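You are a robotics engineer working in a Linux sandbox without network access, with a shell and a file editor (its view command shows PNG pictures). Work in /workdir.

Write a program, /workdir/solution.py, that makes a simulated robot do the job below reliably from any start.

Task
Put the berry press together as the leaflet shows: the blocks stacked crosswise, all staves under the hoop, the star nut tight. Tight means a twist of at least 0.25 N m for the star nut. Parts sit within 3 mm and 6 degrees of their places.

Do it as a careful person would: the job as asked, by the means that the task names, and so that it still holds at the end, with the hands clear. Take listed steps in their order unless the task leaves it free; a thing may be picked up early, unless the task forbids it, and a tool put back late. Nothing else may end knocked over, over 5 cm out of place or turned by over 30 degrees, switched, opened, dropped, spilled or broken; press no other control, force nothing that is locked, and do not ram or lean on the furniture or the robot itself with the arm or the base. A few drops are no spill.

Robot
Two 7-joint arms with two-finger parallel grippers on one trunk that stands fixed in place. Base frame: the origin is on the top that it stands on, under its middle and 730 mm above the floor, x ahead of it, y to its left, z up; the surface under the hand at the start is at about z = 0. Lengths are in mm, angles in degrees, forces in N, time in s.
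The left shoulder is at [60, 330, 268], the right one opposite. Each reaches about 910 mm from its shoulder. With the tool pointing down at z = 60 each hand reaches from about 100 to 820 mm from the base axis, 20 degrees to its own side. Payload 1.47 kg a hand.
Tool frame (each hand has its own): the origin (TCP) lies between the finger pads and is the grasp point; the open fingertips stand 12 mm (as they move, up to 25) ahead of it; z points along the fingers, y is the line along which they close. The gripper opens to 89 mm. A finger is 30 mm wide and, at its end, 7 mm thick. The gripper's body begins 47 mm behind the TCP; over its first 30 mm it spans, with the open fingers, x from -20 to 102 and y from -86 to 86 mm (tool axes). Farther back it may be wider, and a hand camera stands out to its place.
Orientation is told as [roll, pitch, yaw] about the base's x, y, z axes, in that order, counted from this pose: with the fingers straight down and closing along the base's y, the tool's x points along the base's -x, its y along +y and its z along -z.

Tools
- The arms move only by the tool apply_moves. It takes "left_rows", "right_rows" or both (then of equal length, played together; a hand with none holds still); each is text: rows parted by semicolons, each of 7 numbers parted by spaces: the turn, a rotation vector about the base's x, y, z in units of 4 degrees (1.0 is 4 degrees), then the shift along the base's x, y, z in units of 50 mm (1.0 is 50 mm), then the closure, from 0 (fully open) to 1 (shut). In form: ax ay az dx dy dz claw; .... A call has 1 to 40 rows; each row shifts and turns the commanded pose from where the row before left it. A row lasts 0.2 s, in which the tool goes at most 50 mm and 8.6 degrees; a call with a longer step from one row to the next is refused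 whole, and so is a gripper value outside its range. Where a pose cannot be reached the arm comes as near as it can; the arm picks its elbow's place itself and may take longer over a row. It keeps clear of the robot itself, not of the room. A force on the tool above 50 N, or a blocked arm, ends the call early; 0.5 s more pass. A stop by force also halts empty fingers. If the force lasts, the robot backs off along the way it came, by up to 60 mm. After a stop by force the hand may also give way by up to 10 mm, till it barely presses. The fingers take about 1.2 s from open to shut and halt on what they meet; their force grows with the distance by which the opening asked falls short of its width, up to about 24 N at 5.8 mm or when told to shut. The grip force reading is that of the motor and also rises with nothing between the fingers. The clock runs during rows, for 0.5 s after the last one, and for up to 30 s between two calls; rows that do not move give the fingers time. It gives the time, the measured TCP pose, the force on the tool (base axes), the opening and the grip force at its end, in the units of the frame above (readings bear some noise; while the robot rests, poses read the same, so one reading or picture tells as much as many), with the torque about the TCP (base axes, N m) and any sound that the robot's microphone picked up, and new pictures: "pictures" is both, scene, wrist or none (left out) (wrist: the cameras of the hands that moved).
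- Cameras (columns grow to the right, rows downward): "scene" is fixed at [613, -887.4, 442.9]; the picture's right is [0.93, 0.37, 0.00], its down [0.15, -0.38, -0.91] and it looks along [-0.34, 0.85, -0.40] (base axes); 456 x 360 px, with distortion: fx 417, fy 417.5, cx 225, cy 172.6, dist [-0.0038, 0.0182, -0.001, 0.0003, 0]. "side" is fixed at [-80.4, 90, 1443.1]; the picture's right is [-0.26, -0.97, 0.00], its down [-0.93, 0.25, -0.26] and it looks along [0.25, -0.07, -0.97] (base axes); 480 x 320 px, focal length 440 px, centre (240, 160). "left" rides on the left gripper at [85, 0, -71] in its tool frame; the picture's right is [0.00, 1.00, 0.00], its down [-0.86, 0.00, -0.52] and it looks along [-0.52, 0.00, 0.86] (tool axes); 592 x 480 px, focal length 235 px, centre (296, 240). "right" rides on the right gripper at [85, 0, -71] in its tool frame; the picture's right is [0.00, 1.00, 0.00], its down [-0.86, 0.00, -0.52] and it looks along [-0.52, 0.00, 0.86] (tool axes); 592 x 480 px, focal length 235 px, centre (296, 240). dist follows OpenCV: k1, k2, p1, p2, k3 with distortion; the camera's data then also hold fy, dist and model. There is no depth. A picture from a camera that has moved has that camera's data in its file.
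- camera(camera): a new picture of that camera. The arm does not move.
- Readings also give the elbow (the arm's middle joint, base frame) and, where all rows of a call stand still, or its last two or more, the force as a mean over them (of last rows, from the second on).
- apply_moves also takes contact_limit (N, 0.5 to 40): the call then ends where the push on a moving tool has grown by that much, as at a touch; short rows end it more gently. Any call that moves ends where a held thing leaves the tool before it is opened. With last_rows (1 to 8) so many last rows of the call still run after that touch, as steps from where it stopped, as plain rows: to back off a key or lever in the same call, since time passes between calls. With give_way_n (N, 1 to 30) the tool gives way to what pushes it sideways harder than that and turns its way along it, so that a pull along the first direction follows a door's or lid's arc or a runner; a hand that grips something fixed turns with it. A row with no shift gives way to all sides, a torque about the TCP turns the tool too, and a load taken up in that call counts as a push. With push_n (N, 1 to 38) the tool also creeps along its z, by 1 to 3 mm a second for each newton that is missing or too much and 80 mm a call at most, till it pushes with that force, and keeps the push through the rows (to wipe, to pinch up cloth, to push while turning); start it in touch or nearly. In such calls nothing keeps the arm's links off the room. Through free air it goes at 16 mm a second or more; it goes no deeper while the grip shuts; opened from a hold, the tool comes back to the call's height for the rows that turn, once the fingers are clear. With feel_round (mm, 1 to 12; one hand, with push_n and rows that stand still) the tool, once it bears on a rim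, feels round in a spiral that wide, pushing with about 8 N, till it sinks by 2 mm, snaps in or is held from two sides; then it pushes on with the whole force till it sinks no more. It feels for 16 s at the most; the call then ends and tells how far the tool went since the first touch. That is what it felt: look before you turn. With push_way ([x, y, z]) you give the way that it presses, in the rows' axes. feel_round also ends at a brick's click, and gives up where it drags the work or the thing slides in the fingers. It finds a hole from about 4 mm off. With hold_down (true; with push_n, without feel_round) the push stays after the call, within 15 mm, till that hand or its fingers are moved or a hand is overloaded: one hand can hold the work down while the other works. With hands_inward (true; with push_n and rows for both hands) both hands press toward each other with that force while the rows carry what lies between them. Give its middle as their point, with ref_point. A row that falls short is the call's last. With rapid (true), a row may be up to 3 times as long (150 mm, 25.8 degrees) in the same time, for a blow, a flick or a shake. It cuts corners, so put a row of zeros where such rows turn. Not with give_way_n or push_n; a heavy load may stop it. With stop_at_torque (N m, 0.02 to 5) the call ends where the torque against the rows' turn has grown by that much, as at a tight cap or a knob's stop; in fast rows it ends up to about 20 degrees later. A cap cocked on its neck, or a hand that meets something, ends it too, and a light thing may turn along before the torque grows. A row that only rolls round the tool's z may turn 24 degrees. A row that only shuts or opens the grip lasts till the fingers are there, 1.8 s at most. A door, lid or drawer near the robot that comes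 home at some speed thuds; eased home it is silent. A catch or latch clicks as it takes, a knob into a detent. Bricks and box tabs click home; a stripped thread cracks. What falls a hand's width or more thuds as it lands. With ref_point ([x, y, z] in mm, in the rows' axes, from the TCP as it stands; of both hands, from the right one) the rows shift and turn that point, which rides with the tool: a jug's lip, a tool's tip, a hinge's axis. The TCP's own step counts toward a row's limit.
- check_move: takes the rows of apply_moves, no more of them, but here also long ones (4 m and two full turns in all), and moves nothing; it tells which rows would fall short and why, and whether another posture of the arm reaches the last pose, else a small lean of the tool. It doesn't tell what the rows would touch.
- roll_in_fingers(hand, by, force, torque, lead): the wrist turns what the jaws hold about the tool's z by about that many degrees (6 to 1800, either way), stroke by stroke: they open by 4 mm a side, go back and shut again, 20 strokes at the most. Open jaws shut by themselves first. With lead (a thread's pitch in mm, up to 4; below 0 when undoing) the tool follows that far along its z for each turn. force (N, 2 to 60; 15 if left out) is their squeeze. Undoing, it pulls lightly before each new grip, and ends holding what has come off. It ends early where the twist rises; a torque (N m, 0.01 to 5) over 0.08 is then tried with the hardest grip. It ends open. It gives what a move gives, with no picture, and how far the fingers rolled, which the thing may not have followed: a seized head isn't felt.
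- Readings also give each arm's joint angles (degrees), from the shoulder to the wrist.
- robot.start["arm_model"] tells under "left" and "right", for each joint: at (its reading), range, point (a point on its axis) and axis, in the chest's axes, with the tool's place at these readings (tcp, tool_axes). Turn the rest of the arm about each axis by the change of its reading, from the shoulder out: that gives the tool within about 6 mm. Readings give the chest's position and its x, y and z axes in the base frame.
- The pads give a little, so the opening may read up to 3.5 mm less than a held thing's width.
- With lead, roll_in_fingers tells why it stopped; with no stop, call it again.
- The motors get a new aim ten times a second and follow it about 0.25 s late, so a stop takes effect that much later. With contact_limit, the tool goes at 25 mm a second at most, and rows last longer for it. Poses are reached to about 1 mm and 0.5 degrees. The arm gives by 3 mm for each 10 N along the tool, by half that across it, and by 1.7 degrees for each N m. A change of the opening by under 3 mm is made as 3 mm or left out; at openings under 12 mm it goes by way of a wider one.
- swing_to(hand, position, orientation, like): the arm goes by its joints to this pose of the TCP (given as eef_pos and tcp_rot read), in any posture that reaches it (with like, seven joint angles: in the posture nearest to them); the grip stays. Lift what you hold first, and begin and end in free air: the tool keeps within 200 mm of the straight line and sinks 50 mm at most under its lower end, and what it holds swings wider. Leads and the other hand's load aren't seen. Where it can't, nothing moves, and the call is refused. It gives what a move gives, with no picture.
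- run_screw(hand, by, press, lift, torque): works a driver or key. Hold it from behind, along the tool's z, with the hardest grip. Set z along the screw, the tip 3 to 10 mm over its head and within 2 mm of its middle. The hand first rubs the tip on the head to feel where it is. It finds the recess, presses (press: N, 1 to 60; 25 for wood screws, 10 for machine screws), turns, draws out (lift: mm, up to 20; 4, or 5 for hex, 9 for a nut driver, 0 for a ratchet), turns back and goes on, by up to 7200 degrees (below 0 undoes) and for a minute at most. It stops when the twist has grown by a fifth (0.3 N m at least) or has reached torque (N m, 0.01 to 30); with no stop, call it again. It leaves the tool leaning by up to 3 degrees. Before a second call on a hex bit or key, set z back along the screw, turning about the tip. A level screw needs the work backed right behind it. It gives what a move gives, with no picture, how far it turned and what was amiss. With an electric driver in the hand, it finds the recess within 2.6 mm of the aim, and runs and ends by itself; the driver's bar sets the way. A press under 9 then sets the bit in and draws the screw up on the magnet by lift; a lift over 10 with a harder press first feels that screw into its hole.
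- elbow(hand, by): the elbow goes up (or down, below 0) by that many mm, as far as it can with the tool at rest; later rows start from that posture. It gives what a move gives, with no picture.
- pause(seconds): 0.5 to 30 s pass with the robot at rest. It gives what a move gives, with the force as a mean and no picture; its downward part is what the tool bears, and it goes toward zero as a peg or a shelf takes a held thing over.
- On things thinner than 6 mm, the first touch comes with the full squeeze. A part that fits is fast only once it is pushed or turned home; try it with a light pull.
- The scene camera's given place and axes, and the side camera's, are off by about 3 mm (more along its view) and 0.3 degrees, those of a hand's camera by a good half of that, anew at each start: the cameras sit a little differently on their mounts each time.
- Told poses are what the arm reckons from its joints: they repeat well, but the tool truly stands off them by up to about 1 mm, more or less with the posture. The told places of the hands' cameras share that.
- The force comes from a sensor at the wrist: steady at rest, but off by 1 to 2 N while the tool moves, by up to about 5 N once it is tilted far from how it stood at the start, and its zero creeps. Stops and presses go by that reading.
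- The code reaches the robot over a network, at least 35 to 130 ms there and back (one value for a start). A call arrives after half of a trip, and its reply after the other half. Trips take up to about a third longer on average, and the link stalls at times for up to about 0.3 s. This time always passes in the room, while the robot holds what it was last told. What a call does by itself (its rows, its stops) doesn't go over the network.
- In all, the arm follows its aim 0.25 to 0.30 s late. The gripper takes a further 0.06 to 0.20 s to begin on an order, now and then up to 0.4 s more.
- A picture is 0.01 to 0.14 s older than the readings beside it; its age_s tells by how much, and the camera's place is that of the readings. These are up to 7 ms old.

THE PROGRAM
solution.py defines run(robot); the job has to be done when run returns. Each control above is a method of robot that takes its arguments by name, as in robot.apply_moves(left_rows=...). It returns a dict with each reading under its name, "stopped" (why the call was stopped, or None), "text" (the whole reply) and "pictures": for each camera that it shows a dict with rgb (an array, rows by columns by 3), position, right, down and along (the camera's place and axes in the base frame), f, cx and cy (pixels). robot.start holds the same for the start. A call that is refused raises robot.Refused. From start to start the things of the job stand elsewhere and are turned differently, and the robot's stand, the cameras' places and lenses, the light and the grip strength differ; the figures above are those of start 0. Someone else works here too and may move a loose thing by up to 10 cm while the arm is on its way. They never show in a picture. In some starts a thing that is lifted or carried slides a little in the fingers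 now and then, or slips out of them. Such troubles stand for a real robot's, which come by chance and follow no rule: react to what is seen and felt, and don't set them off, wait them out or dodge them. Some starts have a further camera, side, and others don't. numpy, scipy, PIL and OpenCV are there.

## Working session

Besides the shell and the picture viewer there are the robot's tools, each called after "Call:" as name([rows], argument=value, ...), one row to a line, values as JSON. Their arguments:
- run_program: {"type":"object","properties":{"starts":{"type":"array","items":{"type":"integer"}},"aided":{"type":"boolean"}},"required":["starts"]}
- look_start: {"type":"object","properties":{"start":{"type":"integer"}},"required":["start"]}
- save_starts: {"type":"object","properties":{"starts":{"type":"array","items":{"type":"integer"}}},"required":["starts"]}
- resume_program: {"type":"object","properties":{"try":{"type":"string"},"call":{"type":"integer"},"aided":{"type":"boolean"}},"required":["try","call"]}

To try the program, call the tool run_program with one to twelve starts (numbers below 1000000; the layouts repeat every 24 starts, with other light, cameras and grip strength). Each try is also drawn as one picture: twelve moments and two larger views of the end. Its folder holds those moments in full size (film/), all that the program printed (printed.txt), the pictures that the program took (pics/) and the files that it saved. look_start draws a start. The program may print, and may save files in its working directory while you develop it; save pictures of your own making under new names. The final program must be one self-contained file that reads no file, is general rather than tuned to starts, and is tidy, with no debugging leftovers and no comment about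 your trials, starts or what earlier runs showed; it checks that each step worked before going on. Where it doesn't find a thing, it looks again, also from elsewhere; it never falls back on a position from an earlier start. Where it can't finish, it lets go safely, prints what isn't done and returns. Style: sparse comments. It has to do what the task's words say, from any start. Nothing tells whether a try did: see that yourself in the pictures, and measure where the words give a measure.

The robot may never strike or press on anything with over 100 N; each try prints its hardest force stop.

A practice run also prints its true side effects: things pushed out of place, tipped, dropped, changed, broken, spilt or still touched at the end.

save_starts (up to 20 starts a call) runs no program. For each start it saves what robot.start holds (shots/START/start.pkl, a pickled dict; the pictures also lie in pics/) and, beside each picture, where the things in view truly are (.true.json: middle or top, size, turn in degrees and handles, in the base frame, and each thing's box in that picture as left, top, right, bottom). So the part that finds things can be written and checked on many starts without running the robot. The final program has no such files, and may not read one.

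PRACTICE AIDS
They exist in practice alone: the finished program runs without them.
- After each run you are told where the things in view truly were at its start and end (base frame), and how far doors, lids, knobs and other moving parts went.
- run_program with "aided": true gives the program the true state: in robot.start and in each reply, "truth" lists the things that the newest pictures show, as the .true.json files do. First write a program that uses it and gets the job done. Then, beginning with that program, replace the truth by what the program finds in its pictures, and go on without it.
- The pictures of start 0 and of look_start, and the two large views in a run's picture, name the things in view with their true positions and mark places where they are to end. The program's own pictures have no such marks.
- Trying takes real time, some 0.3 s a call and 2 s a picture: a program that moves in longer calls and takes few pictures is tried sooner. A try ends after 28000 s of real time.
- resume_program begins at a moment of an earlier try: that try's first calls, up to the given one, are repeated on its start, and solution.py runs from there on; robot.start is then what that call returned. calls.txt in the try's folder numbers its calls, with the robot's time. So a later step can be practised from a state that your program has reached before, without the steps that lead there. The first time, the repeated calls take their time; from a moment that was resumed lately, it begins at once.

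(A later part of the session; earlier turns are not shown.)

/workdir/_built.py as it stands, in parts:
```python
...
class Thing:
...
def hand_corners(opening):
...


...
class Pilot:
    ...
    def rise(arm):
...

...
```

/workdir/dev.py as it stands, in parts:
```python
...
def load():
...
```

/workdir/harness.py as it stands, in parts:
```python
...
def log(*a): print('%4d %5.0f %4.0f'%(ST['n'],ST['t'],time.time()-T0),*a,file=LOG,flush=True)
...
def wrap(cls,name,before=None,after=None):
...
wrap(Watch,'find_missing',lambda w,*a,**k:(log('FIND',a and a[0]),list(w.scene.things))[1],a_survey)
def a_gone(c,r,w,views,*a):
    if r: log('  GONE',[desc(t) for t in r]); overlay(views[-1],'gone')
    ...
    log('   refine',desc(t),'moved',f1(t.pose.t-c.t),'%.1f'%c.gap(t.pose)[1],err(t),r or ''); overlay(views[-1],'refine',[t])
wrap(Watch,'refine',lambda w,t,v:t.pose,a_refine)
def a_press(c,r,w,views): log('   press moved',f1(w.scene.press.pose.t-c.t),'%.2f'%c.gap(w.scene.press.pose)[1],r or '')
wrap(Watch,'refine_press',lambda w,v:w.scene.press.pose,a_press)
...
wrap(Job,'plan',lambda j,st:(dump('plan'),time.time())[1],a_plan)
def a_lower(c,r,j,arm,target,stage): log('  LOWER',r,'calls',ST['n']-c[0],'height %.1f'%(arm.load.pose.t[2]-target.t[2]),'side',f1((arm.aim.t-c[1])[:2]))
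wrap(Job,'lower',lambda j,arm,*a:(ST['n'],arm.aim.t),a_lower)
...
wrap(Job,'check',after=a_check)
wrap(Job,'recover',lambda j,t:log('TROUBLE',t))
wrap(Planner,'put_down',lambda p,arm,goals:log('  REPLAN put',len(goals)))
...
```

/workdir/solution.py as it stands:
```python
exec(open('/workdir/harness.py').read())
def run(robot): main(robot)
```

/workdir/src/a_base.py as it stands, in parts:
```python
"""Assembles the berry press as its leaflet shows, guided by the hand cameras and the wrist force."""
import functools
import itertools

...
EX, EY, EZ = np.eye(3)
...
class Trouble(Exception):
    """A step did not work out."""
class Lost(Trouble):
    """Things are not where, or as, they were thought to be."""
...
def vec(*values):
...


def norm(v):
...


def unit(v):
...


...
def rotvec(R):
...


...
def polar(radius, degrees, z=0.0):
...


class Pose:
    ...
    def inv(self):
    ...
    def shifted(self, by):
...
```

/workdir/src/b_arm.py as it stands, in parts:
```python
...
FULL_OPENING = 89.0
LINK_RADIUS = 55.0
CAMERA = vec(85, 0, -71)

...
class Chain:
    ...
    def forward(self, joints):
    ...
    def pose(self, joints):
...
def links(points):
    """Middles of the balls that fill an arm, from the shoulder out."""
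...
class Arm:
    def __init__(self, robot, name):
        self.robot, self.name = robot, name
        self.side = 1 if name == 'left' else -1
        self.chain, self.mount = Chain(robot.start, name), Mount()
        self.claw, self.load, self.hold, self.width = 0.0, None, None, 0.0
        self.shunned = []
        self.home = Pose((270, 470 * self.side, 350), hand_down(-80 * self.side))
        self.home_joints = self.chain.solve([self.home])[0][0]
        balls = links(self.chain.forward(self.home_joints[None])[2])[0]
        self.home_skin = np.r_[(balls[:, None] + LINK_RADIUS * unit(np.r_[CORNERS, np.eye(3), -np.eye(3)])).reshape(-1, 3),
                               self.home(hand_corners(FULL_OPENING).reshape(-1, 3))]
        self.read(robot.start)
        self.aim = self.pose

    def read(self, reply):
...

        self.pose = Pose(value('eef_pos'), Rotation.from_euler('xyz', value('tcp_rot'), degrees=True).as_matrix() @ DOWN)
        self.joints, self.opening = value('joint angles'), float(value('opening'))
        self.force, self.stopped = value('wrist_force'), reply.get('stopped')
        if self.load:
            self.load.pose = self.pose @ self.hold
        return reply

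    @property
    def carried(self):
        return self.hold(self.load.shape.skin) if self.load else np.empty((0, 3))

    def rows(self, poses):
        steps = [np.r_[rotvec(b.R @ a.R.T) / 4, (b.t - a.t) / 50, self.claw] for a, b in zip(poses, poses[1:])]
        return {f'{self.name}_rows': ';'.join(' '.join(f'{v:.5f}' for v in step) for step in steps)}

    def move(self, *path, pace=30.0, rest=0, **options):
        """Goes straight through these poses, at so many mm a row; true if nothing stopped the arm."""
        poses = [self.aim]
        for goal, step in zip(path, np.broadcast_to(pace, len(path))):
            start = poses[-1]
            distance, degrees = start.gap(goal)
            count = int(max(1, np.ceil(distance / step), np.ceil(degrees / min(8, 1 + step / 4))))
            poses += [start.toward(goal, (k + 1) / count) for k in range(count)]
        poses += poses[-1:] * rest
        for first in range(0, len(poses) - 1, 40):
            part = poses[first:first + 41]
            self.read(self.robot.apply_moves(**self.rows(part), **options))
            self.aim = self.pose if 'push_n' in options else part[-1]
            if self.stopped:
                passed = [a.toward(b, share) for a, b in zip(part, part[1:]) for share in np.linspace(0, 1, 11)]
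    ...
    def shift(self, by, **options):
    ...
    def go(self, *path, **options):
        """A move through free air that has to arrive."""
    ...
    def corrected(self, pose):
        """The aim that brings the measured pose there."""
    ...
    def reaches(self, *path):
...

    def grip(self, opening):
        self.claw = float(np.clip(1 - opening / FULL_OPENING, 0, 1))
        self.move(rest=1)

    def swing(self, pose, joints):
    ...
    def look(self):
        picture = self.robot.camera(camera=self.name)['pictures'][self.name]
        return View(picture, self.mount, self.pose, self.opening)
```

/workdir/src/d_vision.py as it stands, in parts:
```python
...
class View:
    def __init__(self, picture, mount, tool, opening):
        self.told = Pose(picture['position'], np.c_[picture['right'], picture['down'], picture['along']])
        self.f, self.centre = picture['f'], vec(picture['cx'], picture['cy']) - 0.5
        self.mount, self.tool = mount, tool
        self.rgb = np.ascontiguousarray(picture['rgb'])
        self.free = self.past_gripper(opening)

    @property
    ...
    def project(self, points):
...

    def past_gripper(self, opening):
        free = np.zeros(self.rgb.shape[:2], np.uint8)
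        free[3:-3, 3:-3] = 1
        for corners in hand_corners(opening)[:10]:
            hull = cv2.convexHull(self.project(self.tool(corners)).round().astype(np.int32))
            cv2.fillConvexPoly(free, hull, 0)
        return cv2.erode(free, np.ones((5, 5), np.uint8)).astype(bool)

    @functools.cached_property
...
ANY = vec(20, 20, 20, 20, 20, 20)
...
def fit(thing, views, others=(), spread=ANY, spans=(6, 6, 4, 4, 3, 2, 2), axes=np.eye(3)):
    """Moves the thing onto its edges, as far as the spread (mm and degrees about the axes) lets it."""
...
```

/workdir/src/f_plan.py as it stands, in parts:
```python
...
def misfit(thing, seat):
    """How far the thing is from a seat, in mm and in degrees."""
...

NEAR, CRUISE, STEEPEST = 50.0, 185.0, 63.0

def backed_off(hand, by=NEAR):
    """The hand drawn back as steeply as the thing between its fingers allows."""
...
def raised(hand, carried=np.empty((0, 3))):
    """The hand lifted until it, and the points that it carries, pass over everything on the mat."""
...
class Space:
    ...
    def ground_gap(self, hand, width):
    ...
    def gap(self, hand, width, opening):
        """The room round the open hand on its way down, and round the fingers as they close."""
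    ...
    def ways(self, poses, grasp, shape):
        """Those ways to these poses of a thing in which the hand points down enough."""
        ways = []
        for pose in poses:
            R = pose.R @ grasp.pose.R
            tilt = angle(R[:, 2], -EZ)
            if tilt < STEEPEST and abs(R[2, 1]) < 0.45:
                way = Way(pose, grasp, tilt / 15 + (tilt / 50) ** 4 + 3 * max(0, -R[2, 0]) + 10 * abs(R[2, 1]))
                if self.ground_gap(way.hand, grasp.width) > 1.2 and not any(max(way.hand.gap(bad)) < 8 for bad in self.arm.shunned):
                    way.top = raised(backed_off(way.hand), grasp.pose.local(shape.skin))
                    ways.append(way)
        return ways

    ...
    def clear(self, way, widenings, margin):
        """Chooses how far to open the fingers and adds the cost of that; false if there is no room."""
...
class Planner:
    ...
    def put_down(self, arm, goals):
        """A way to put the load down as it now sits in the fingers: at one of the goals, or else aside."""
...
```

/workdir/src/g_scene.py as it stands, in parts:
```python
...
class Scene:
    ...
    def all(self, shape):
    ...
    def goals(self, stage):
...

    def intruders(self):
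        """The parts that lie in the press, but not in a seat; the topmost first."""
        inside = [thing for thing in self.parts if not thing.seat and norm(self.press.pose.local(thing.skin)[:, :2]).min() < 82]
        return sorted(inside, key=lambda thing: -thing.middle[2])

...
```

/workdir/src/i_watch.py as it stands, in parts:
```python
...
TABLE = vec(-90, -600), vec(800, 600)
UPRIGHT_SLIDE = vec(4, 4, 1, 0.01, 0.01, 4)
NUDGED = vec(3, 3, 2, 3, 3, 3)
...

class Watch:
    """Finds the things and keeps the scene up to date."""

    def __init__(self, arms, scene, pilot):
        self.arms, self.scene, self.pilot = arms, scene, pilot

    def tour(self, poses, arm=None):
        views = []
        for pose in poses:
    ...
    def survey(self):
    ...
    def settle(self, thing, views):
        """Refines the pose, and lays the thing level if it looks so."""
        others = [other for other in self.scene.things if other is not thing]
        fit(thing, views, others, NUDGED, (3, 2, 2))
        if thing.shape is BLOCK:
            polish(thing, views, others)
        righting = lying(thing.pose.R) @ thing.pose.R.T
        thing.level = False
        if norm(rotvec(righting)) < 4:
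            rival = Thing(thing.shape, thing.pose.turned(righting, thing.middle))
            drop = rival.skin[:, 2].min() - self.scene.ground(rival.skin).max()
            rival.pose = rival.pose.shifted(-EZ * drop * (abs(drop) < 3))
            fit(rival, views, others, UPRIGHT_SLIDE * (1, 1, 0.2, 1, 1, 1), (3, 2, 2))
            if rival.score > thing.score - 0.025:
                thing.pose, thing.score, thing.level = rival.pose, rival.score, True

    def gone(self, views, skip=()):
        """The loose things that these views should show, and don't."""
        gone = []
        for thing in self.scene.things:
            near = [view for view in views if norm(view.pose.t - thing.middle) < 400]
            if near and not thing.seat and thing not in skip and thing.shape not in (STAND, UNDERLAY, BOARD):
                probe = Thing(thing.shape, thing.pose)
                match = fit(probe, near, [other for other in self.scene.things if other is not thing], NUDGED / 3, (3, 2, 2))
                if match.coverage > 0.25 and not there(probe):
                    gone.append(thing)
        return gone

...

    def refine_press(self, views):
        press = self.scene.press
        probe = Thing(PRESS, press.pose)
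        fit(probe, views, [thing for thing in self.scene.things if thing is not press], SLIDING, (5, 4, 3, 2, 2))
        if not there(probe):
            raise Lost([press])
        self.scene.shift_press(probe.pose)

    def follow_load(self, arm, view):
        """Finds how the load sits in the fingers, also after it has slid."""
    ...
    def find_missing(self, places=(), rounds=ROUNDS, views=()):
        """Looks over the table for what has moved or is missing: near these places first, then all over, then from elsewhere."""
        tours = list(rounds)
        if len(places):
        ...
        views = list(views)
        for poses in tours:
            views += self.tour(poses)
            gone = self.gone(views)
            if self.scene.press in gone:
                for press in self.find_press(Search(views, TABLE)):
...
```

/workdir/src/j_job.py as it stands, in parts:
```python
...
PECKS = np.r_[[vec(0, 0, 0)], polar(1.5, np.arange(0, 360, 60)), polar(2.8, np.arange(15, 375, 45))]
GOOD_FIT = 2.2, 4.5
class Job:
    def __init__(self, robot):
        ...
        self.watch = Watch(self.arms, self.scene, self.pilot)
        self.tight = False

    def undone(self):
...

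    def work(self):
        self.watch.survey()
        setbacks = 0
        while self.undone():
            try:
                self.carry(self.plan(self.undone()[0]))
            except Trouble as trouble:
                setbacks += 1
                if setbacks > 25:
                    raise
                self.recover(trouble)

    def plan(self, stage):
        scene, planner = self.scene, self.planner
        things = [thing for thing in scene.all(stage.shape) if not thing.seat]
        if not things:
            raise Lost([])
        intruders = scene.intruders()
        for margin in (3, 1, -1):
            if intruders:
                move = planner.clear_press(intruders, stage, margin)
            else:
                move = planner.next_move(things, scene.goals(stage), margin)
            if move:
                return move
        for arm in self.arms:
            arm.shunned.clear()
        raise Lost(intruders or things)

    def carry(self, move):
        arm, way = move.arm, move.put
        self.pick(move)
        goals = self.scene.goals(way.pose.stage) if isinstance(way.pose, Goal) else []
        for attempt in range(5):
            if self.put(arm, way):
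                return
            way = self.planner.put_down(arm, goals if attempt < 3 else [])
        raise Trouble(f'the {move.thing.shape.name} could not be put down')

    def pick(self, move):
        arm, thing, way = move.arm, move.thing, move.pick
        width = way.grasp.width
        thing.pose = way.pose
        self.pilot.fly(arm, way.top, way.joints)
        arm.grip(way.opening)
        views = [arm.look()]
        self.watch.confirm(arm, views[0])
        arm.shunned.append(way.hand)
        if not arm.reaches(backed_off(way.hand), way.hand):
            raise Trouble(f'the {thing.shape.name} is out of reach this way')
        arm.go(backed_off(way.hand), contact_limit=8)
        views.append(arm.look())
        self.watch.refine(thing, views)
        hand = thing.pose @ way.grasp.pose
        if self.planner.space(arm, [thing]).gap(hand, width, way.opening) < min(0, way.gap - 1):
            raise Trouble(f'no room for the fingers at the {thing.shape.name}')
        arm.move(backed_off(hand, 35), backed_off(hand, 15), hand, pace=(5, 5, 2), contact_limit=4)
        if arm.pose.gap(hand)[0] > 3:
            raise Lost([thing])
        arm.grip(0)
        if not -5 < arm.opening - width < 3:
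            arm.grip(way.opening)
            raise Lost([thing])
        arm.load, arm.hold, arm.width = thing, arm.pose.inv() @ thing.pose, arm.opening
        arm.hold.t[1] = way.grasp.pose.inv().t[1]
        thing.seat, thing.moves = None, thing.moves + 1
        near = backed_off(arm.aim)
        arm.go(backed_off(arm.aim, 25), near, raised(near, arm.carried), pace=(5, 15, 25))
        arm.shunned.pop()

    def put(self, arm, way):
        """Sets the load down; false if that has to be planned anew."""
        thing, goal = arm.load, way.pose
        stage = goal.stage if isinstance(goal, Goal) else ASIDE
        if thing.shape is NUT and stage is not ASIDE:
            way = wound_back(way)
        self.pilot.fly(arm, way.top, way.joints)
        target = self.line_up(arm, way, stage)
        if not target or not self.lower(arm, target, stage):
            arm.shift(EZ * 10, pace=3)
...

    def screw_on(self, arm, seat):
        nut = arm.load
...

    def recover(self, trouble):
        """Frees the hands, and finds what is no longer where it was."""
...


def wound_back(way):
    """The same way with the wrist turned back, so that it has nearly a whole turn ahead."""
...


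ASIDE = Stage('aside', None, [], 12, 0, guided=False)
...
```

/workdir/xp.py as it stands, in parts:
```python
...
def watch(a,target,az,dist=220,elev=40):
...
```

View /workdir/v/a.png

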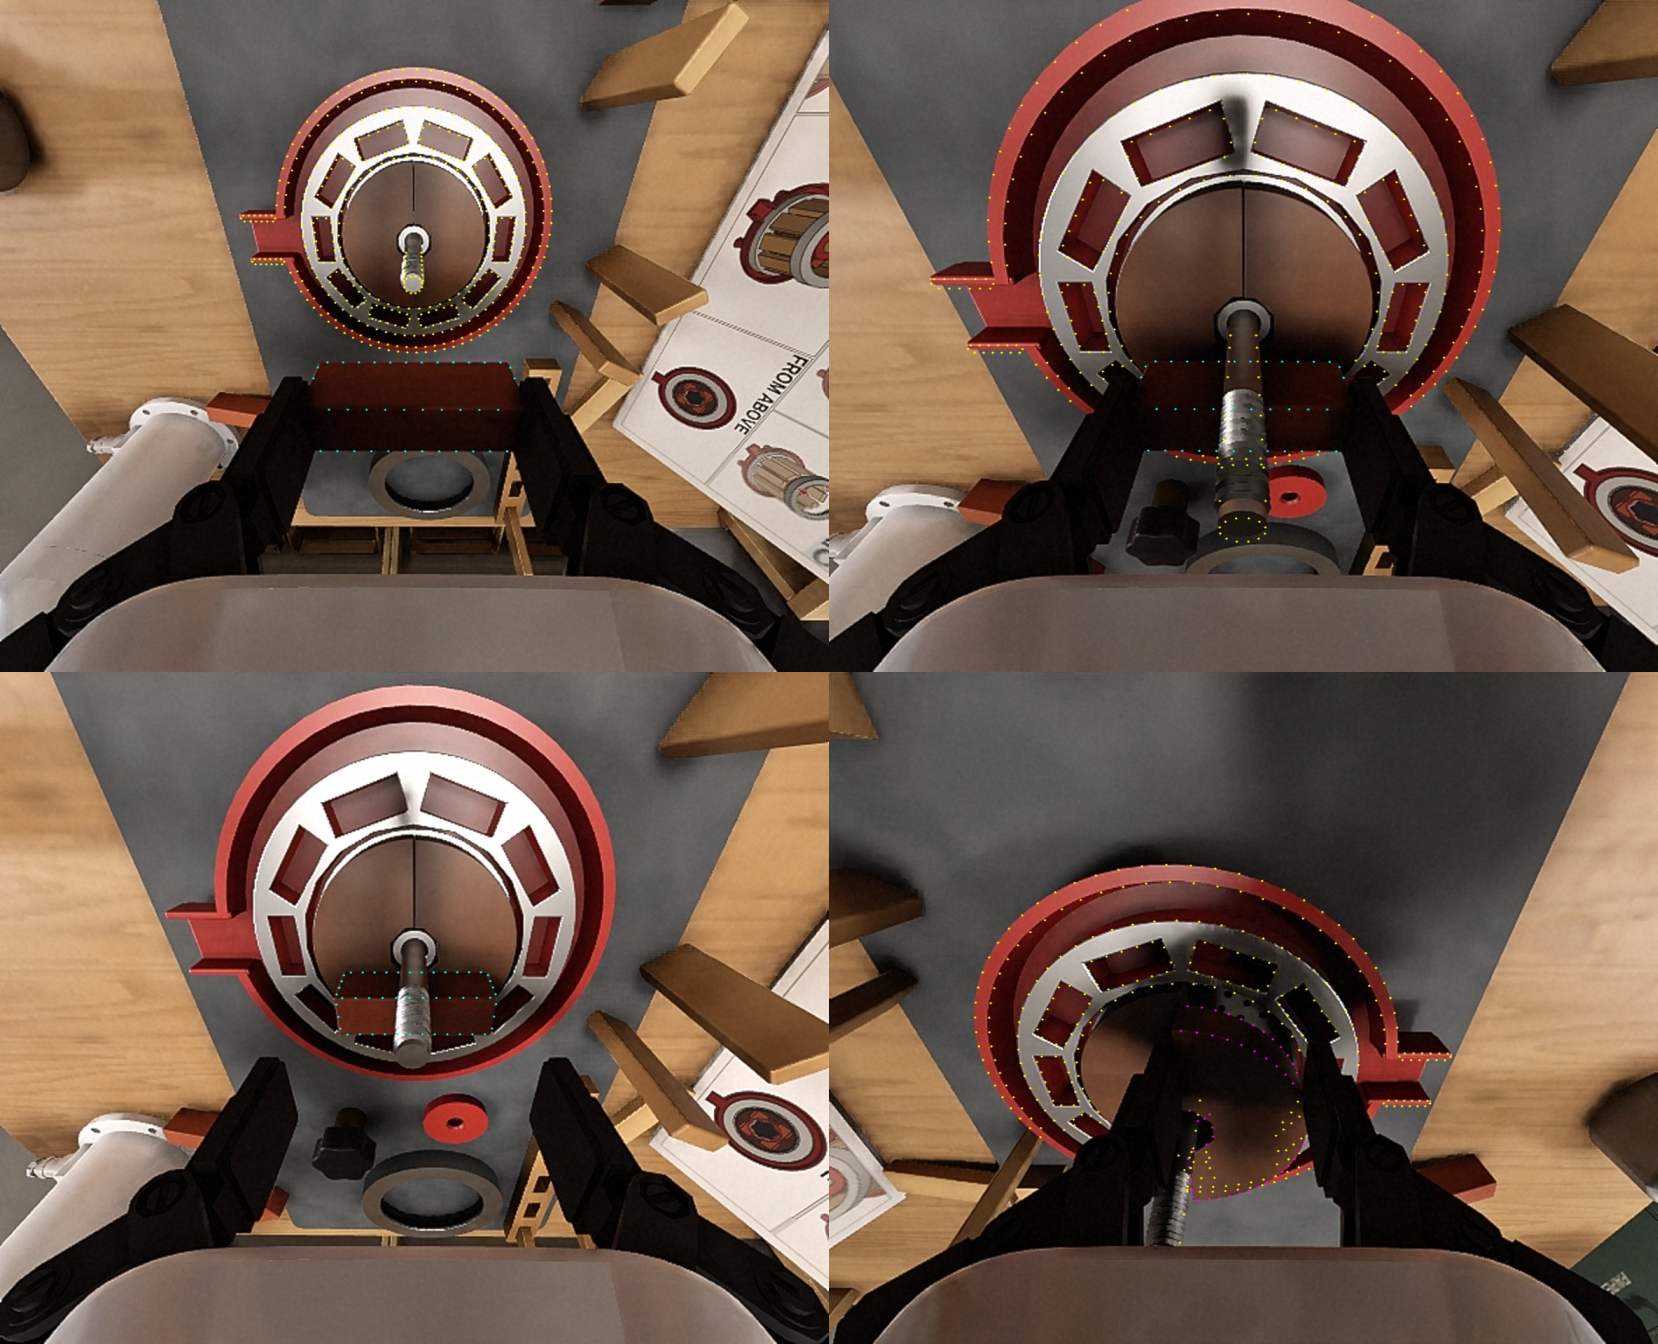

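```bash
cd /workdir && python - <<'E'
p='src/b_arm.py'; s=open(p).read()
old=s[s.index("        balls = links(self.chain"):s.index("        self.read(robot.start)")]
s=s.replace(old,'''        balls = links(self.chain.forward(self.home_joints[None])[2])[0]
        balls = np.r_[balls, balls[:1] - np.outer((40, 80, 120), EZ)]
        self.home_skin = np.r_[(balls[:, None] + (LINK_RADIUS + SELF_GAP) * unit(CORNERS * 0 + 1)[:0].reshape(0, 3).sum(0) + (LINK_RADIUS + SELF_GAP) * SPHERE).reshape(-1, 3),
                               self.home(hand_corners(FULL_OPENING).reshape(-1, 3))]
'''.replace(" + (LINK_RADIUS + SELF_GAP) * unit(CORNERS * 0 + 1)[:0].reshape(0, 3).sum(0)",""))
s=s.replace("LINK_RADIUS = 55.0\n","LINK_RADIUS, SELF_GAP = 55.0, 45.0\nSPHERE = np.concatenate([polar(np.cos(a), np.arange(0, 360, 24), np.sin(a)) for a in np.linspace(-1.2, 1.2, 7)])\n")
s=s.replace('''    def grip(self, opening):
        self.claw = float(np.clip(1 - opening / FULL_OPENING, 0, 1))
        self.move(rest=1)
''','''    def set_opening(self, opening):
        """The fingers go there with the next move."""
        self.claw = float(np.clip(1 - opening / FULL_OPENING, 0, 1))

    def grip(self, opening):
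        self.set_opening(opening)
        self.move(rest=1)
''')
s=s.replace('''        return View(picture, self.mount, self.pose, self.opening)''','''        return View(picture, self.mount, self.pose, self.opening)''')
open(p,'w').write(s)

p='src/f_plan.py'; s=open(p).read()
s=s.replace("50.0, 185.0, 63.0","50.0, 168.0, 63.0").replace("max(way.hand.gap(bad)) < 8","max(way.hand.gap(bad)) < 20")
open(p,'w').write(s)

p='src/d_vision.py'; s=open(p).read()
s=s.replace('''    def past_gripper(self, opening):
        free = np.zeros(self.rgb.shape[:2], np.uint8)
        free[3:-3, 3:-3] = 1
        for corners in hand_corners(opening)[:10]:
            hull = cv2.convexHull(self.project(self.tool(corners)).round().astype(np.int32))
            cv2.fillConvexPoly(free, hull, 0)
        return cv2.erode(free, np.ones((5, 5), np.uint8)).astype(bool)
''','''    def mask(self, *bodies):
        """Leaves out what these convex bodies hide."""
        covered = np.zeros(self.free.shape, np.uint8)
        for points in bodies:
            cv2.fillConvexPoly(covered, cv2.convexHull(self.project(points).round().astype(np.int32)), 1)
        self.free &= cv2.dilate(covered, np.ones((5, 5), np.uint8)) == 0
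''')
s=s.replace("        self.free = self.past_gripper(opening)\n","        self.free = np.pad(np.ones(np.subtract(self.rgb.shape[:2], 10), bool), 5)\n        self.mask(*tool(hand_corners(opening)[:10]))\n")
open(p,'w').write(s)

p='src/i_watch.py'; s=open(p).read()
i=s.index("UPRIGHT_SLIDE ="); j=s.index("class Watch")
s=s[:i]+'''SLID = vec(4, 4, 0.15, 0.01, 0.01, 4)
NUDGED = vec(2, 2, 0.4, 0.6, 0.6, 2)
LOOSE = vec(3, 3, 3, 4, 4, 4)
HELD = vec(0.5, 0.4, 0.25, 0.15, 0.3, 0.7)
SLIPPED = vec(6, 0.8, 6, 2, 8, 3)


def there(thing, doubt=1.0):
    return thing.score > doubt * (0.21 if thing.shape is NUT else 0.32)


'''+s[j:]
s=s.replace('''        self.arms, self.scene, self.pilot = arms, scene, pilot
''','''        self.arms, self.scene, self.pilot = arms, scene, pilot
        self.reported = set()
''')
s=s.replace("fit(thing, views, others, NUDGED, (3, 2, 2))","fit(thing, views, others, LOOSE, (3, 2, 2))")
s=s.replace("UPRIGHT_SLIDE * (1, 1, 0.2, 1, 1, 1)","SLID")
s=s.replace("thing.level = False\n        if norm(rotvec(righting)) < 4:","thing.level = False\n        if norm(rotvec(righting)) < 5:")
s=s.replace("(abs(drop) < 3)","(abs(drop) < 4)")
i=s.index("    def gone("); j=s.index("    def refine_press")
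s=s[:i]+'''    def gone(self, things, views, doubt=1.0):
        """Those of the things that these views should show, and don't."""
        gone = []
        for thing in things:
            near = [view for view in views if norm(view.pose.t - thing.middle) < 400]
            if near and not thing.seat and thing.shape not in (STAND, UNDERLAY, BOARD):
                probe = Thing(thing.shape, thing.pose)
                match = fit(probe, near, [other for other in self.scene.things if other is not thing], NUDGED, (3, 2, 2))
                if match.coverage > 0.3 and not there(probe, doubt):
                    gone.append(thing)
        return gone

    def confirm(self, arm, view):
        """Makes sure that nothing under the hand has been moved."""
        if arm.load:
            view.mask(arm.load.skin)
        near = [thing for thing in self.scene.parts if thing is not arm.load and (thing, thing.moves) not in self.reported
                and norm((thing.middle - arm.pose.t)[:2]) < 200]
        gone = self.gone(near, [view], 0.7)
        if gone:
            self.reported.update((thing, thing.moves) for thing in gone)
            raise Lost(gone)

    def refine(self, thing, views):
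        before = thing.pose
        fit(thing, views, self.scene.things, SLID if thing.level else NUDGED, (6, 5, 4, 3, 2, 2))
        if not there(thing):
            thing.pose = before
            raise Lost([thing])

    def inspect(self, thing, views):
        """Finds how a thing lies that was put down level."""
        others = [other for other in self.scene.things if other is not thing]
        rival = Thing(thing.shape, thing.pose)
        fit(thing, views, others, SLID, (5, 4, 3, 2, 2))
        fit(rival, views, others, ANY, (8, 8, 6, 4, 3, 2, 2))
        thing.level = rival.score < thing.score + 0.1
        if not thing.level:
            thing.pose, thing.score = rival.pose, rival.score

'''+s[j:]
s=s.replace("            gone = self.gone(views)\n","            gone = self.gone(self.scene.things, views)\n")
open(p,'w').write(s)

p='src/j_job.py'; s=open(p).read()
i=s.index("    def work(self):"); j=s.index("    def plan(self, stage):")
s=s[:i]+'''    def work(self):
        self.watch.survey()
        setbacks = collections.Counter()
        while self.undone():
            try:
                self.recover()
                self.step(self.undone()[0])
            except Trouble as trouble:
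                if isinstance(trouble, Lost):
                    self.doubts.append(trouble.things)
                progress = sum(bool(thing.seat) for thing in self.scene.parts)
                setbacks[progress] += 1
                if setbacks[progress] > 14:
                    raise

    def recover(self):
        """Notes what has slipped out of a hand, and finds what is no longer where it was."""
        for arm in self.arms:
            if arm.load:
                arm.grip(0)
                if arm.empty:
                    self.doubts.append([arm.load])
                    self.scene.things.remove(arm.load)
                    arm.load = None
        if self.doubts and not any(arm.load for arm in self.arms):
            self.watch.find_missing([thing.middle for things in self.doubts for thing in things])
            self.doubts.clear()

    def step(self, stage):
        for arm in self.arms:
            if arm.load:
                self.tries += 1
                wanted = arm.load.shape is stage.shape and self.tries < 4 and not self.doubts and not self.scene.intruders(arm.load)
                return self.put(arm, self.planner.put_down(arm, self.scene.goals(stage) if wanted else []))
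        move, self.tries = self.plan(stage), 0
        self.pick(move)
        self.put(move.arm, move.put)

'''+s[j:]
i=s.index("    def carry(self, move):"); j=s.index("    def screw_on(")
s=s[:i]+'''    def pick(self, move):
        arm, thing, way = move.arm, move.thing, move.pick
        width = way.grasp.width
        thing.pose = way.pose
        with arm.trying(way.hand):
            self.pilot.fly(arm, way.top, way.joints)
            if not arm.reaches(backed_off(way.hand), way.hand):
                raise Trouble(f'the {thing.shape.name} is out of reach this way')
        views = [arm.look()]
        self.watch.confirm(arm, views[0])
        arm.set_opening(way.opening)
        with arm.trying(way.hand):
            arm.go(backed_off(way.hand), contact_limit=8)
            views.append(arm.look())
            self.watch.refine(thing, views)
            hand = thing.pose @ way.grasp.pose
            if self.planner.space(arm, [thing]).gap(hand, width, way.opening) < min(0, way.gap - 1):
                raise Trouble(f'no room for the fingers at the {thing.shape.name}')
            arm.move(backed_off(hand, 35), backed_off(hand, 10), hand, pace=(5, 5, 2.5), contact_limit=4)
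            if arm.pose.gap(hand)[0] > 3:
                raise Lost([thing])
            arm.grip(0)
            if not -5 < arm.opening - width < 3:
                arm.grip(way.opening)
                raise Lost([thing])
        arm.load, arm.hold, arm.width = thing, arm.pose.inv() @ thing.pose, arm.opening
        arm.hold.t[1] = way.grasp.pose.inv().t[1]
        thing.seat, thing.moves = None, thing.moves + 1
        near = backed_off(arm.aim)
        arm.go(backed_off(arm.aim, 24), near, raised(near, arm.carried), pace=(6, 15, 25))

    def put(self, arm, way):
        thing, stage, seat = arm.load, ASIDE, None
        if isinstance(way.pose, Goal):
            stage, seat = way.pose.stage, way.pose.seat
        screwed = seat and thing.shape is NUT
        way = wound_back(way) if screwed else way
        with arm.trying(way.hand):
            self.pilot.fly(arm, way.top, way.joints)
            if not arm.reaches(way.hand):
                raise Trouble(f'the {thing.shape.name} cannot be put down this way')
        target = self.line_up(arm, way, stage)
        self.lower(arm, target, stage)
        if screwed:
            self.screw_on(arm, seat)
        else:
            self.release(arm, way, target)
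            self.check(arm, thing, seat)

    def line_up(self, arm, way, stage):
        """Brings the load over its place by sight, and gives the pose that it is to have there."""
        thing, press = arm.load, self.scene.press
        target = way.pose.shifted(-EZ * stage.drop)
        in_press = press.pose.inv() @ target
        space = self.planner.space(arm, [thing])
        for look in range(4):
            view = arm.look()
            self.watch.follow_load(arm, view)
            if stage is not ASIDE:
                self.watch.refine_press([view])
                target = press.pose @ in_press
            elif not look and not self.doubts:
                self.watch.confirm(arm, view)
            hand = target @ arm.hold.inv()
            lowest = hand.shifted(EZ * stage.drop)
            if max(lowest.gap(way.hand)) > 2.5:
                if min(space.gap(lowest, way.grasp.width, way.opening), space.ground_gap(lowest, way.grasp.width)) < 0:
                    raise Trouble(f'the {thing.shape.name} has slid in the fingers')
            hover = hand.shifted(EZ * stage.hover)
            error = max(arm.pose.gap(hover))
            if error > 0.4:
                arm.go(arm.corrected(hover) if look else hover, contact_limit=8)
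            if error < 2:
                break
        return target

    def lower(self, arm, target, stage):
        """Feels the load down into its place, trying all round where it catches on an edge."""
        tare, start = arm.force, arm.aim
        floor = start.t[2] - (arm.load.pose.t[2] - target.t[2]) - 8
        for peck in PECKS:
            if peck.any():
                above = arm.aim.shifted(EZ * 2.5)
                arm.go(above, Pose((*(start.t + peck)[:2], above.t[2]), start.R), pace=3)
            while True:
                before = arm.pose.t[2]
                free = arm.shift(EZ * (floor - arm.aim.t[2]), pace=1.3, contact_limit=3.5)
                if arm.empty:
                    raise Trouble(f'the {arm.load.shape.name} has slipped out')
                side = (arm.force - tare) * (1, 1, 0)
                if norm(side) > 1.5:
                    arm.shift(unit(side) * min(1.5, norm(side) / 5))
                if free or arm.load.pose.t[2] - target.t[2] < stage.drop:
                    return
                if before - arm.pose.t[2] < 1 or norm(side) < 1.5 and peck.any():
                    break
            if not stage.guided:
                return
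        raise Trouble(f'the {arm.load.shape.name} does not go in')

    @staticmethod
    def release(arm, way, target):
        arm.load.pose, arm.load = Pose((*arm.load.pose.t[:2], target.t[2]), target.R), None
        arm.grip(way.opening)
        arm.go(backed_off(arm.aim, 24), backed_off(arm.aim), pace=(6, 13))

    def check(self, arm, thing, seat):
        """Looks how the thing has come to lie, and takes it as seated if it is close enough."""
        views = []
        for _ in range(2):
            if views:
                self.pilot.rise(arm)
            views.append(arm.look())
            self.watch.inspect(thing, views)
            if seat:
                self.watch.refine_press(views)
            if there(thing, 0.8) and (not seat or np.less(misfit(thing, self.scene.press.pose @ seat), GOOD_FIT).all()):
                thing.seat = seat
                return
        if not there(thing, 0.8):
            self.scene.things.remove(thing)
            raise Lost([thing])

'''+s[j:]
i=s.index("    def recover(self, trouble):"); j=s.index("def wound_back")
s=s[:i].rstrip()+"\n\n\n"+s[j:]
s=s.replace("        self.tight = False\n","        self.doubts, self.tries, self.tight = [], 0, False\n")
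open(p,'w').write(s)

p='src/g_scene.py'; s=open(p).read()
s=s.replace("def intruders(self):","def intruders(self, but=None):").replace("inside = [thing for thing in self.parts if not thing.seat and norm(","inside = [thing for thing in self.parts\n                  if not thing.seat and thing is not but and norm(")
open(p,'w').write(s)
p='src/a_base.py'; s=open(p).read()
s=s.replace("import functools\n","import collections\nimport contextlib\nimport functools\n")
open(p,'w').write(s)
p='src/b_arm.py'; s=open(p).read()
s=s.replace('''    def rows(self, poses):''','''    @property
    def empty(self):
        return self.opening < self.width - 5

    @contextlib.contextmanager
    def trying(self, hand):
        """A hand pose that leads to trouble is not planned again."""
        try:
            yield
        except Trouble:
            if not (self.load and self.empty):
                self.shunned.append(hand)
            raise

    def rows(self, poses):''')
open(p,'w').write(s)

p='harness.py'; s=open(p).read()
s=s.replace("def a_gone(c,r,w,views,*a):","def a_gone(c,r,w,things,views,*a):")
s=s.replace("wrap(Job,'recover',lambda j,t:log('TROUBLE',t))","wrap(Job,'step',after=lambda c,r,*a:r and log('TROUBLE',r))\nwrap(Job,'recover',after=lambda c,r,*a:r and log('TROUBLE in recover',r))")
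s=s.replace("wrap(Watch,'refine',lambda w,t,v:t.pose,a_refine)","wrap(Watch,'refine',lambda w,t,v:t.pose,a_refine)\nwrap(Watch,'inspect',lambda w,t,v:t.pose,a_refine)")
s=s.replace("log('  LOWER',r,","log('  LOWER',r or '',")
open(p,'w').write(s)
E
bash par.sh t_plan.py $(seq 0 23) 2>&1 | sort -n
```

```text
0 17s  sL7 hL7 hL10 bR8 bL15 bR14 bL20 tR1 sR1 sL1 sR0 sR1 sR1 sL0 sL1 sL1 sL17* sL1 sR23* sL15* sL1 hR11 NL1
1 6s  sR6 hL8 hR10 bR6 bR8 bL8 bR8 tR1 sR0 sL0 sL0 sR1 sR1 sR1 sR1 sR15* sL1 sL16* sL1 sR20* sL2 hR11 NL4
2 10s  sL7 hL9 hR10 bR4 bL19 bL16 bR23 tL3 sL1 sL0 sL2 sL1 sL1 sR0 sL1 sL18* sL2 sR16* sR1 sR41* sL1 hR12 NR0
3 14s  sL7 hL8 hR9 bL8 bR19 bL23 bL28 tL1 sL1 sR0 sL3 sR1 sL1 sR0 sR1 sL1 sR19 sL17* sL15* sL1 hR11 NR14* NR1
4 181s  sL7 hR9 hL14 bR5 bL8 bL23 bR20 tR1 sR0 sL1 sR1 sR0 sR1 sL1 sR1 sR1 sL33*! sR14* sL1 sL17* sL0 hR11 NL1
5 6s  sL7 hR9 hL13 bR6 bR9 bR10 bL13 tR1 sL1 sR0 sR0 sR1 sR1 sL1 sR1 sR1 sR15* sL1 sR23* sL1 hR11 NL1
6 18s  sL7 hR6 hL9 bL8 bL20 bL28 bR6* bL14 tR1 sR0 sL1 sR1 sL1 sR1 sR14* sR1 sL15* sL1 sL15* sL1 sR16* sR1 sL18* sL1 hR11 NL1
7 9s  sL7 hL8 hR9 bR7 bL10 bL8 bR13 tR1 sL1 sR0 sL1 sR1 sL1 sL1 sR3 sR1 sR19* sL1 sL19* sL1 hR11 NL1
8 49s  sL7 hL26* hL7 FAIL(half plate [array([420., 338.,  16.])]) bR8 bR13 bL25 bR27 tR1 sL0 sR1 sR1 sL0 sL1 sL1 sR1 sR1 sL1 sL20* sL1 hR11 NL1
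9 9s  sR7 hL11 hL35 bL7 bR20 bL18 bR21 tR1 sR1 sL0 sL0 sL1 sL1 sL1 sL2 sL1 sL15* sR1 sR14* sR9 hL11 NL1
10 22s  sR7 hL11 hR27*! hR19 bR9 bR16 bR22 bL9* bR15 tL1 sL1 sL1 sR1 sL1 sL1 sR1 sL1 sR0 sR17* sL1 sL15* sL21 hL11 NL1
11 8s  sL7 hR9 hL14 bL7 bL9 bR9 bR14 tR1 sL1 sR0 sR0 sL1 sR0 sL1 sL1 sL1 sR37* sL1 sL17* sL1 hR11 NL1
12 10s  sL7 hL9 hR9 bR6 bL6 bL7 bL14 tR1 sR1 sL1 sL1 sR1 sL1 sR1 sR1 sR1 sL1 sL6* sL15* sL1 hR11 NL1
13 12s  sL7 hL13 hL14 bR7 bL9 bR10 bR18 tR1 sL0 sL1 sL2 sL1 sL1 sL0 sR0 sR16* sL1 sL9* sL2 sR1 hR11 NL1
14 7s  sL7 hL8 hR10 bR6 bL6 bR13 bR18 tR0 sR0 sR0 sL1 sL0 sL1 sR1 sL1 sL17* sL1 sL15* sL1 sR10* sL1 hR11 NL1
15 13s  sL7 hR8 hR36 bR7 bL9 bL11 bR16 tR1 sL1 sL1 sR1 sL0 sR0 sL1 sR1 sR15* sR1 sR15* sR1 sL16* sL1 hR11 NR13* NL1
16 9s  sL7 hR12 hL37 bL7 bR14 bR13 bL26 tR1 sR1 sL1 sR0 sL1 sL1 sR1 sL22* sL1 sR14* sL1 sR25* sL1 sL18* sL1 hR11 NL1
17 15s  sL7 hL8 hR14 bL9 bR11 bR25 bR35* bR2 tL7 sR0 sL0 sL1 sL1 sL1 sL1 sR1 sR13 sL14* sL1 sR19* sR1 hR11 NL1
18 12s  sL7 hR9 hL10 bL10 bR13 bR23 bL28 tR1 sR0 sL1 sR1 sL1 sR1 sL0 sR6 sR1 sR18* sL1 sR15* sL1 hR11 NL1
19 9s  sL7 hR7 hL23 bL6 bL8 bR4 bL19 tR1 sL1 sR1 sR1 sL0 sR1 sL1 sL1 sL17* sL1 sR15* sL1 sL15* sL1 hR11 NL1
20 9s  sL7 hL9 hR9 bL5 bR8 bL13 bR30 tR1 sL1 sL2 sL0 sL1 sR1 sR3 sR1 sR1 sR11* sL1 sR1 hR11 NR7* NR2
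21 24s  sL7 hR8 hL16 bR6 bL12 bR17 bR26*! bR2 tR1 sL1 sR1 sL1 sR0 sR1 sL1 sL0 sL1 sR14* sL1 sL24* sL1 hR11 NL1
22 27s  sL7 hR9 hL9 bL6 bL8 bL18 sR9* bR43*! bL14 tR1 sL0 sR0 sR0 sL1 sR1 sL1 sL12* sL1 sL22* sR1 sL17* sL1 sR18* sR0 hR11 NL1
23 8s  sR7 hL10 hL15* hR11 bR6 bL12 bL24 bR29 tR1 sL0 sL1 sL1 sR1 sR1 sL2 sL1 sL1 sR16* sR2 sR14* sR1 hL11 NL1
```

Call:
run_program(starts=[0,1], aided=true)

```text
start 0: the program ran to its end; ended at 668 s after 450 calls; force stops 0; side effects: press block is still touched; picture: runs/023_start0/film.png
truly, at the start (base frame, mm): round strainer middle [360.0, 110.0, 18.0], turned -90.0 degrees; half pressing plate middle [391.0, 260.0, 16.0], turned -90.0 degrees; half pressing plate middle [287.0, 314.0, 16.0], turned -15.0 degrees; press block middle [190.0, 344.0, 21.0], turned 106.0 degrees; press block middle [154.0, 72.0, 18.0], turned -163.0 degrees; press block middle [152.0, -274.0, 18.0], turned -5.0 degrees; press block middle [158.0, -414.0, 18.0], turned 37.0 degrees; red thrust disc middle [377.0, -260.0, 13.0], turned 7.0 degrees; basket stave middle [553.0, 81.0, 10.0], turned -94.0 degrees; basket stave middle [466.0, 19.0, 58.0], turned -119.0 degrees; basket stave middle [537.0, 248.0, 50.0], turned 159.0 degrees; basket stave middle [542.0, 160.0, 50.0], turned 17.0 degrees; basket stave middle [434.0, 364.0, 50.0], turned 122.0 degrees; basket stave middle [504.0, -102.0, 58.0], turned 34.0 degrees; basket stave middle [482.0, -152.0, 58.0], turned -26.0 degrees; basket stave middle [548.0, -265.0, 6.0], turned -26.0 degrees
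truly, at the end (base frame, mm): round strainer middle [341.0, -75.0, 46.0], turned 128.0 degrees; half pressing plate middle [316.0, -74.0, 48.0], turned 90.0 degrees; half pressing plate middle [366.0, -75.0, 48.0], turned -89.0 degrees; press block middle [341.0, -112.0, 67.0], turned 13.0 degrees; press block middle [341.0, -55.0, 69.0], turned -180.0 degrees; press block middle [152.0, -274.0, 18.0], turned -5.0 degrees; press block middle [270.0, -468.0, 335.0], turned -10.0 degrees; red thrust disc middle [377.0, -260.0, 13.0], turned 7.0 degrees; basket stave middle [553.0, 81.0, 10.0], turned -94.0 degrees; basket stave middle [466.0, 19.0, 58.0], turned -119.0 degrees; basket stave middle [537.0, 248.0, 50.0], turned 159.0 degrees; basket stave middle [542.0, 160.0, 50.0], turned 17.0 degrees; basket stave middle [434.0, 364.0, 50.0], turned 122.0 degrees; basket stave middle [504.0, -102.0, 58.0], turned 34.0 degrees; basket stave middle [482.0, -152.0, 58.0], turned -26.0 degrees; basket stave middle [548.0, -265.0, 6.0], turned -26.0 degrees
Stopped: no place for the block. Not done: lower blocks, upper blocks, thrust disc, staves, hoop, star nut

start 1: the program ran to its end; ended at 1247 s after 824 calls; force stops 0; side effects: none; picture: runs/023_start1/film.png
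truly, at the start (base frame, mm): round strainer middle [337.0, 94.0, 18.0], turned -85.0 degrees; half pressing plate middle [391.0, 260.0, 16.0], turned -90.0 degrees; half pressing plate middle [302.0, 281.0, 16.0], turned 80.0 degrees; press block middle [215.0, 315.0, 21.0], turned -61.0 degrees; press block middle [194.0, 94.0, 21.0], turned 124.0 degrees; press block middle [94.0, -155.0, 13.0], turned -152.0 degrees; press block middle [220.0, -395.0, 21.0], turned -90.0 degrees; red thrust disc middle [390.0, -245.0, 13.0], turned -90.0 degrees; basket stave middle [494.0, -51.0, 58.0], turned 4.0 degrees; basket stave middle [557.0, 112.0, 10.0], turned 114.0 degrees; basket stave middle [569.0, 165.0, 16.0], turned -179.0 degrees; basket stave middle [542.0, 208.0, 50.0], turned 178.0 degrees; basket stave middle [540.0, 348.0, 50.0], turned 7.0 degrees; basket stave middle [470.0, -235.0, 58.0], turned -90.0 degrees; basket stave middle [464.0, -182.0, 58.0], turned 119.0 degrees; basket stave middle [508.0, -369.0, 58.0], turned 46.0 degrees
truly, at the end (base frame, mm): round strainer middle [339.0, -75.0, 46.0], turned -98.0 degrees; half pressing plate middle [366.0, -74.0, 48.0], turned -88.0 degrees; half pressing plate middle [315.0, -75.0, 48.0], turned 91.0 degrees; press block middle [319.0, -75.0, 95.0], turned -90.0 degrees; press block middle [340.0, -96.0, 69.0], turned 180.0 degrees; press block middle [361.0, -74.0, 95.0], turned 90.0 degrees; press block middle [340.0, -54.0, 69.0], turned -1.0 degrees; red thrust disc middle [340.0, -74.0, 113.0], turned -15.0 degrees; basket stave middle [423.0, 44.0, 24.0], turned 135.0 degrees; basket stave middle [557.0, 112.0, 10.0], turned 114.0 degrees; basket stave middle [569.0, 165.0, 16.0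], turned -179.0 degrees; basket stave middle [542.0, 208.0, 50.0], turned 178.0 degrees; basket stave middle [540.0, 348.0, 50.0], turned 7.0 degrees; basket stave middle [470.0, -235.0, 58.0], turned -90.0 degrees; basket stave middle [464.0, -182.0, 58.0], turned 119.0 degrees; basket stave middle [508.0, -369.0, 58.0], turned 46.0 degrees
Stopped: could not make out or take hold of: hoop. Not done: staves, hoop, star nut
```

```bash
cd /workdir; cat > lg <<'E'
#!/bin/bash
# lg run from to [all]
f=runs/$1/log.txt
if [ -n "$4" ]; then awk -v a=$2 -v b=$3 '$1>=a && $1<=b' $f | cut -c1-200; else awk -v a=${2:-0} -v b=${3:-99999} '$1>=a && $1<=b' $f | grep -v '^.\{15\}       \.' | grep -v "press moved\|CHECK [lr][ei][fg]" | cut -c1-200; fi
E
chmod +x lg; ./lg 023_start0 200 450 | head -70
```

```text
 201   340  334    refine block (339.9 -97.2 67.8) y-169.0 t3.3 sc0.62 moved (-0.3 0.4 -0.8) 10.2 ERR(-1.1 -2.2 -1.2) true y2.0 t0 
 202   341  335   CHECK block (339.9 -97.2 67.8) y-169.0 t3.3 sc0.62 NOT SEATED (1.0 10.5) ERR(-1.1 -2.2 -1.2) true y2.0 t0 the left hand did not get through
 202   341  335 TROUBLE the left hand did not get through
 202   341  337 PLAN lower blocks 2.4s block (339.9 -97.2 67.8) y-169.0 t3.3 sc0.62 right final to (339.5 -97.4 71.1) gap 8.1 11.8 cost 5.2 1.5 2.0 w 74 op 89.0 86 tilt 17 15
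 210   357  349    refine block (341.3 -96.6 67.9) y7.2 t3.2 sc0.34 moved (1.4 0.6 0.1) 3.8 ERR(0.3 -1.6 -1.1) true y2.0 t0 
 216   365  361    load block (338.8 -95.1 179.1) y-1.3 t4.2 sc0.31 in hand (1.8 0.0 2.2) (-0.9 4.3 2.5) ERR(-0.2 -0.1 -2.9) true y-4.0 t3
 218   370  367    load block (339.6 -82.6 76.3) y-0.0 t9.1 sc0.27 in hand (13.2 -0.3 4.5) (0.5 9.0 0.2) ERR(-0.4 13.4 -4.7) true y-2.0 t7
 220   372  370    load block (340.8 -80.4 85.9) y-1.2 t20.3 sc0.22 in hand (15.6 -0.0 -6.3) (-0.4 20.2 1.3) 
 222   373  372    load block (340.0 -91.6 71.9) y-0.6 t18.8 sc0.18 in hand (5.5 -0.1 4.9) (-0.4 18.9 0.8) 
 224   379  380   LOWER  calls 1 height -5.8 side (0.0 0.0)
 227   382  389    refine block (340.6 -96.0 68.6) y0.5 t0.1 sc0.08L moved (-0.1 -1.2 -0.0) 0.6 ERR(-2.4 14.0 1.6) true y12.0 t90 
 229   383  390    refine block (340.3 -96.0 68.6) y0.0 t0.1 sc0.11L moved (-0.3 -0.0 -0.0) 0.4 ERR(-2.7 14.0 1.6) true y12.0 t90 
 229   383  390   CHECK block (340.3 -96.0 68.6) y0.0 t0.1 sc0.11L NOT SEATED (0.7 0.2) ERR(-2.7 14.0 1.6) true y12.0 t90 could not make out or take hold of: block
 229   383  390 TROUBLE could not make out or take hold of: block
 229   383  390 FIND [array([340.25, -96.01,  68.64])]
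 411   575  607 SURVEY  ['(-0.7 0.6 1.6 -3.5 0.2 1.3)', '(0.4 1.2 -1.6 1.7 -1.6 -0.9)'] missing [('block', 1)]
 411   575  609 PLAN lower blocks 2.0s block (158.4 -414.8 16.5) y-143.9 t8.0 sc0.75 right final to (340.5 -95.4 71.1) gap 10.3 2.7 cost 7.6 0.0 15.3 w 74 op 89.0 86 tilt 39 45
 416   616  631    refine block (159.1 -415.2 17.3) y-143.2 t8.1 sc0.68 moved (0.7 -0.4 0.9) 0.7 ERR(1.1 -1.2 -0.7) true y37.0 t8 
 423   627  646    load block (340.0 -95.8 188.6) y-179.7 t0.3 sc0.59 in hand (0.8 -0.0 0.2) (0.0 -0.1 -0.3) ERR(-0.0 -1.8 -1.4) true y0.0 t0
 424   633  655 TROUBLE the right hand did not get through
 425   634  659   REPLAN put 2
 428   635  664    load block (341.0 -97.1 189.9) y-179.7 t0.2 sc0.58 in hand (-0.7 0.0 -0.2) (-0.0 0.1 0.1) ERR(0.0 -1.1 -1.1) true y0.0 t0
 429   641  672 TROUBLE the right hand did not get through
 430   641  675   REPLAN put 2
 433   643  680    load block (340.8 -97.2 190.7) y-179.8 t0.2 sc0.59 in hand (-0.1 0.0 -0.1) (-0.0 0.0 0.1) ERR(0.8 -1.2 -0.3) true y0.0 t1
 434   648  688 TROUBLE the right hand did not get through
 435   649  692   REPLAN put 2
 438   651  697    load block (341.2 -98.5 189.9) y-179.8 t0.1 sc0.59 in hand (0.1 0.0 -0.1) (0.0 0.0 0.0) ERR(0.2 -1.5 -1.1) true y0.0 t1
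 439   656  705 TROUBLE the right hand did not get through
 440   657  708   REPLAN put 0
 440   657  708 TROUBLE no place for the block
 441   658  712   REPLAN put 0
 441   658  712 TROUBLE no place for the block
 442   659  715   REPLAN put 0
 442   659  715 TROUBLE no place for the block
 443   660  718   REPLAN put 0
 443   660  718 TROUBLE no place for the block
 444   660  721   REPLAN put 0
 444   660  721 TROUBLE no place for the block
 445   661  724   REPLAN put 0
 445   661  724 TROUBLE no place for the block
 446   662  726   REPLAN put 0
 446   662  727 TROUBLE no place for the block
 447   663  729   REPLAN put 0
 447   663  729 TROUBLE no place for the block
 448   664  732   REPLAN put 0
 448   664  732 TROUBLE no place for the block
 450   668  737 END undone ['lower blocks', 'upper blocks', 'thrust disc', 'staves', 'hoop', 'star nut'] robot time 629
```

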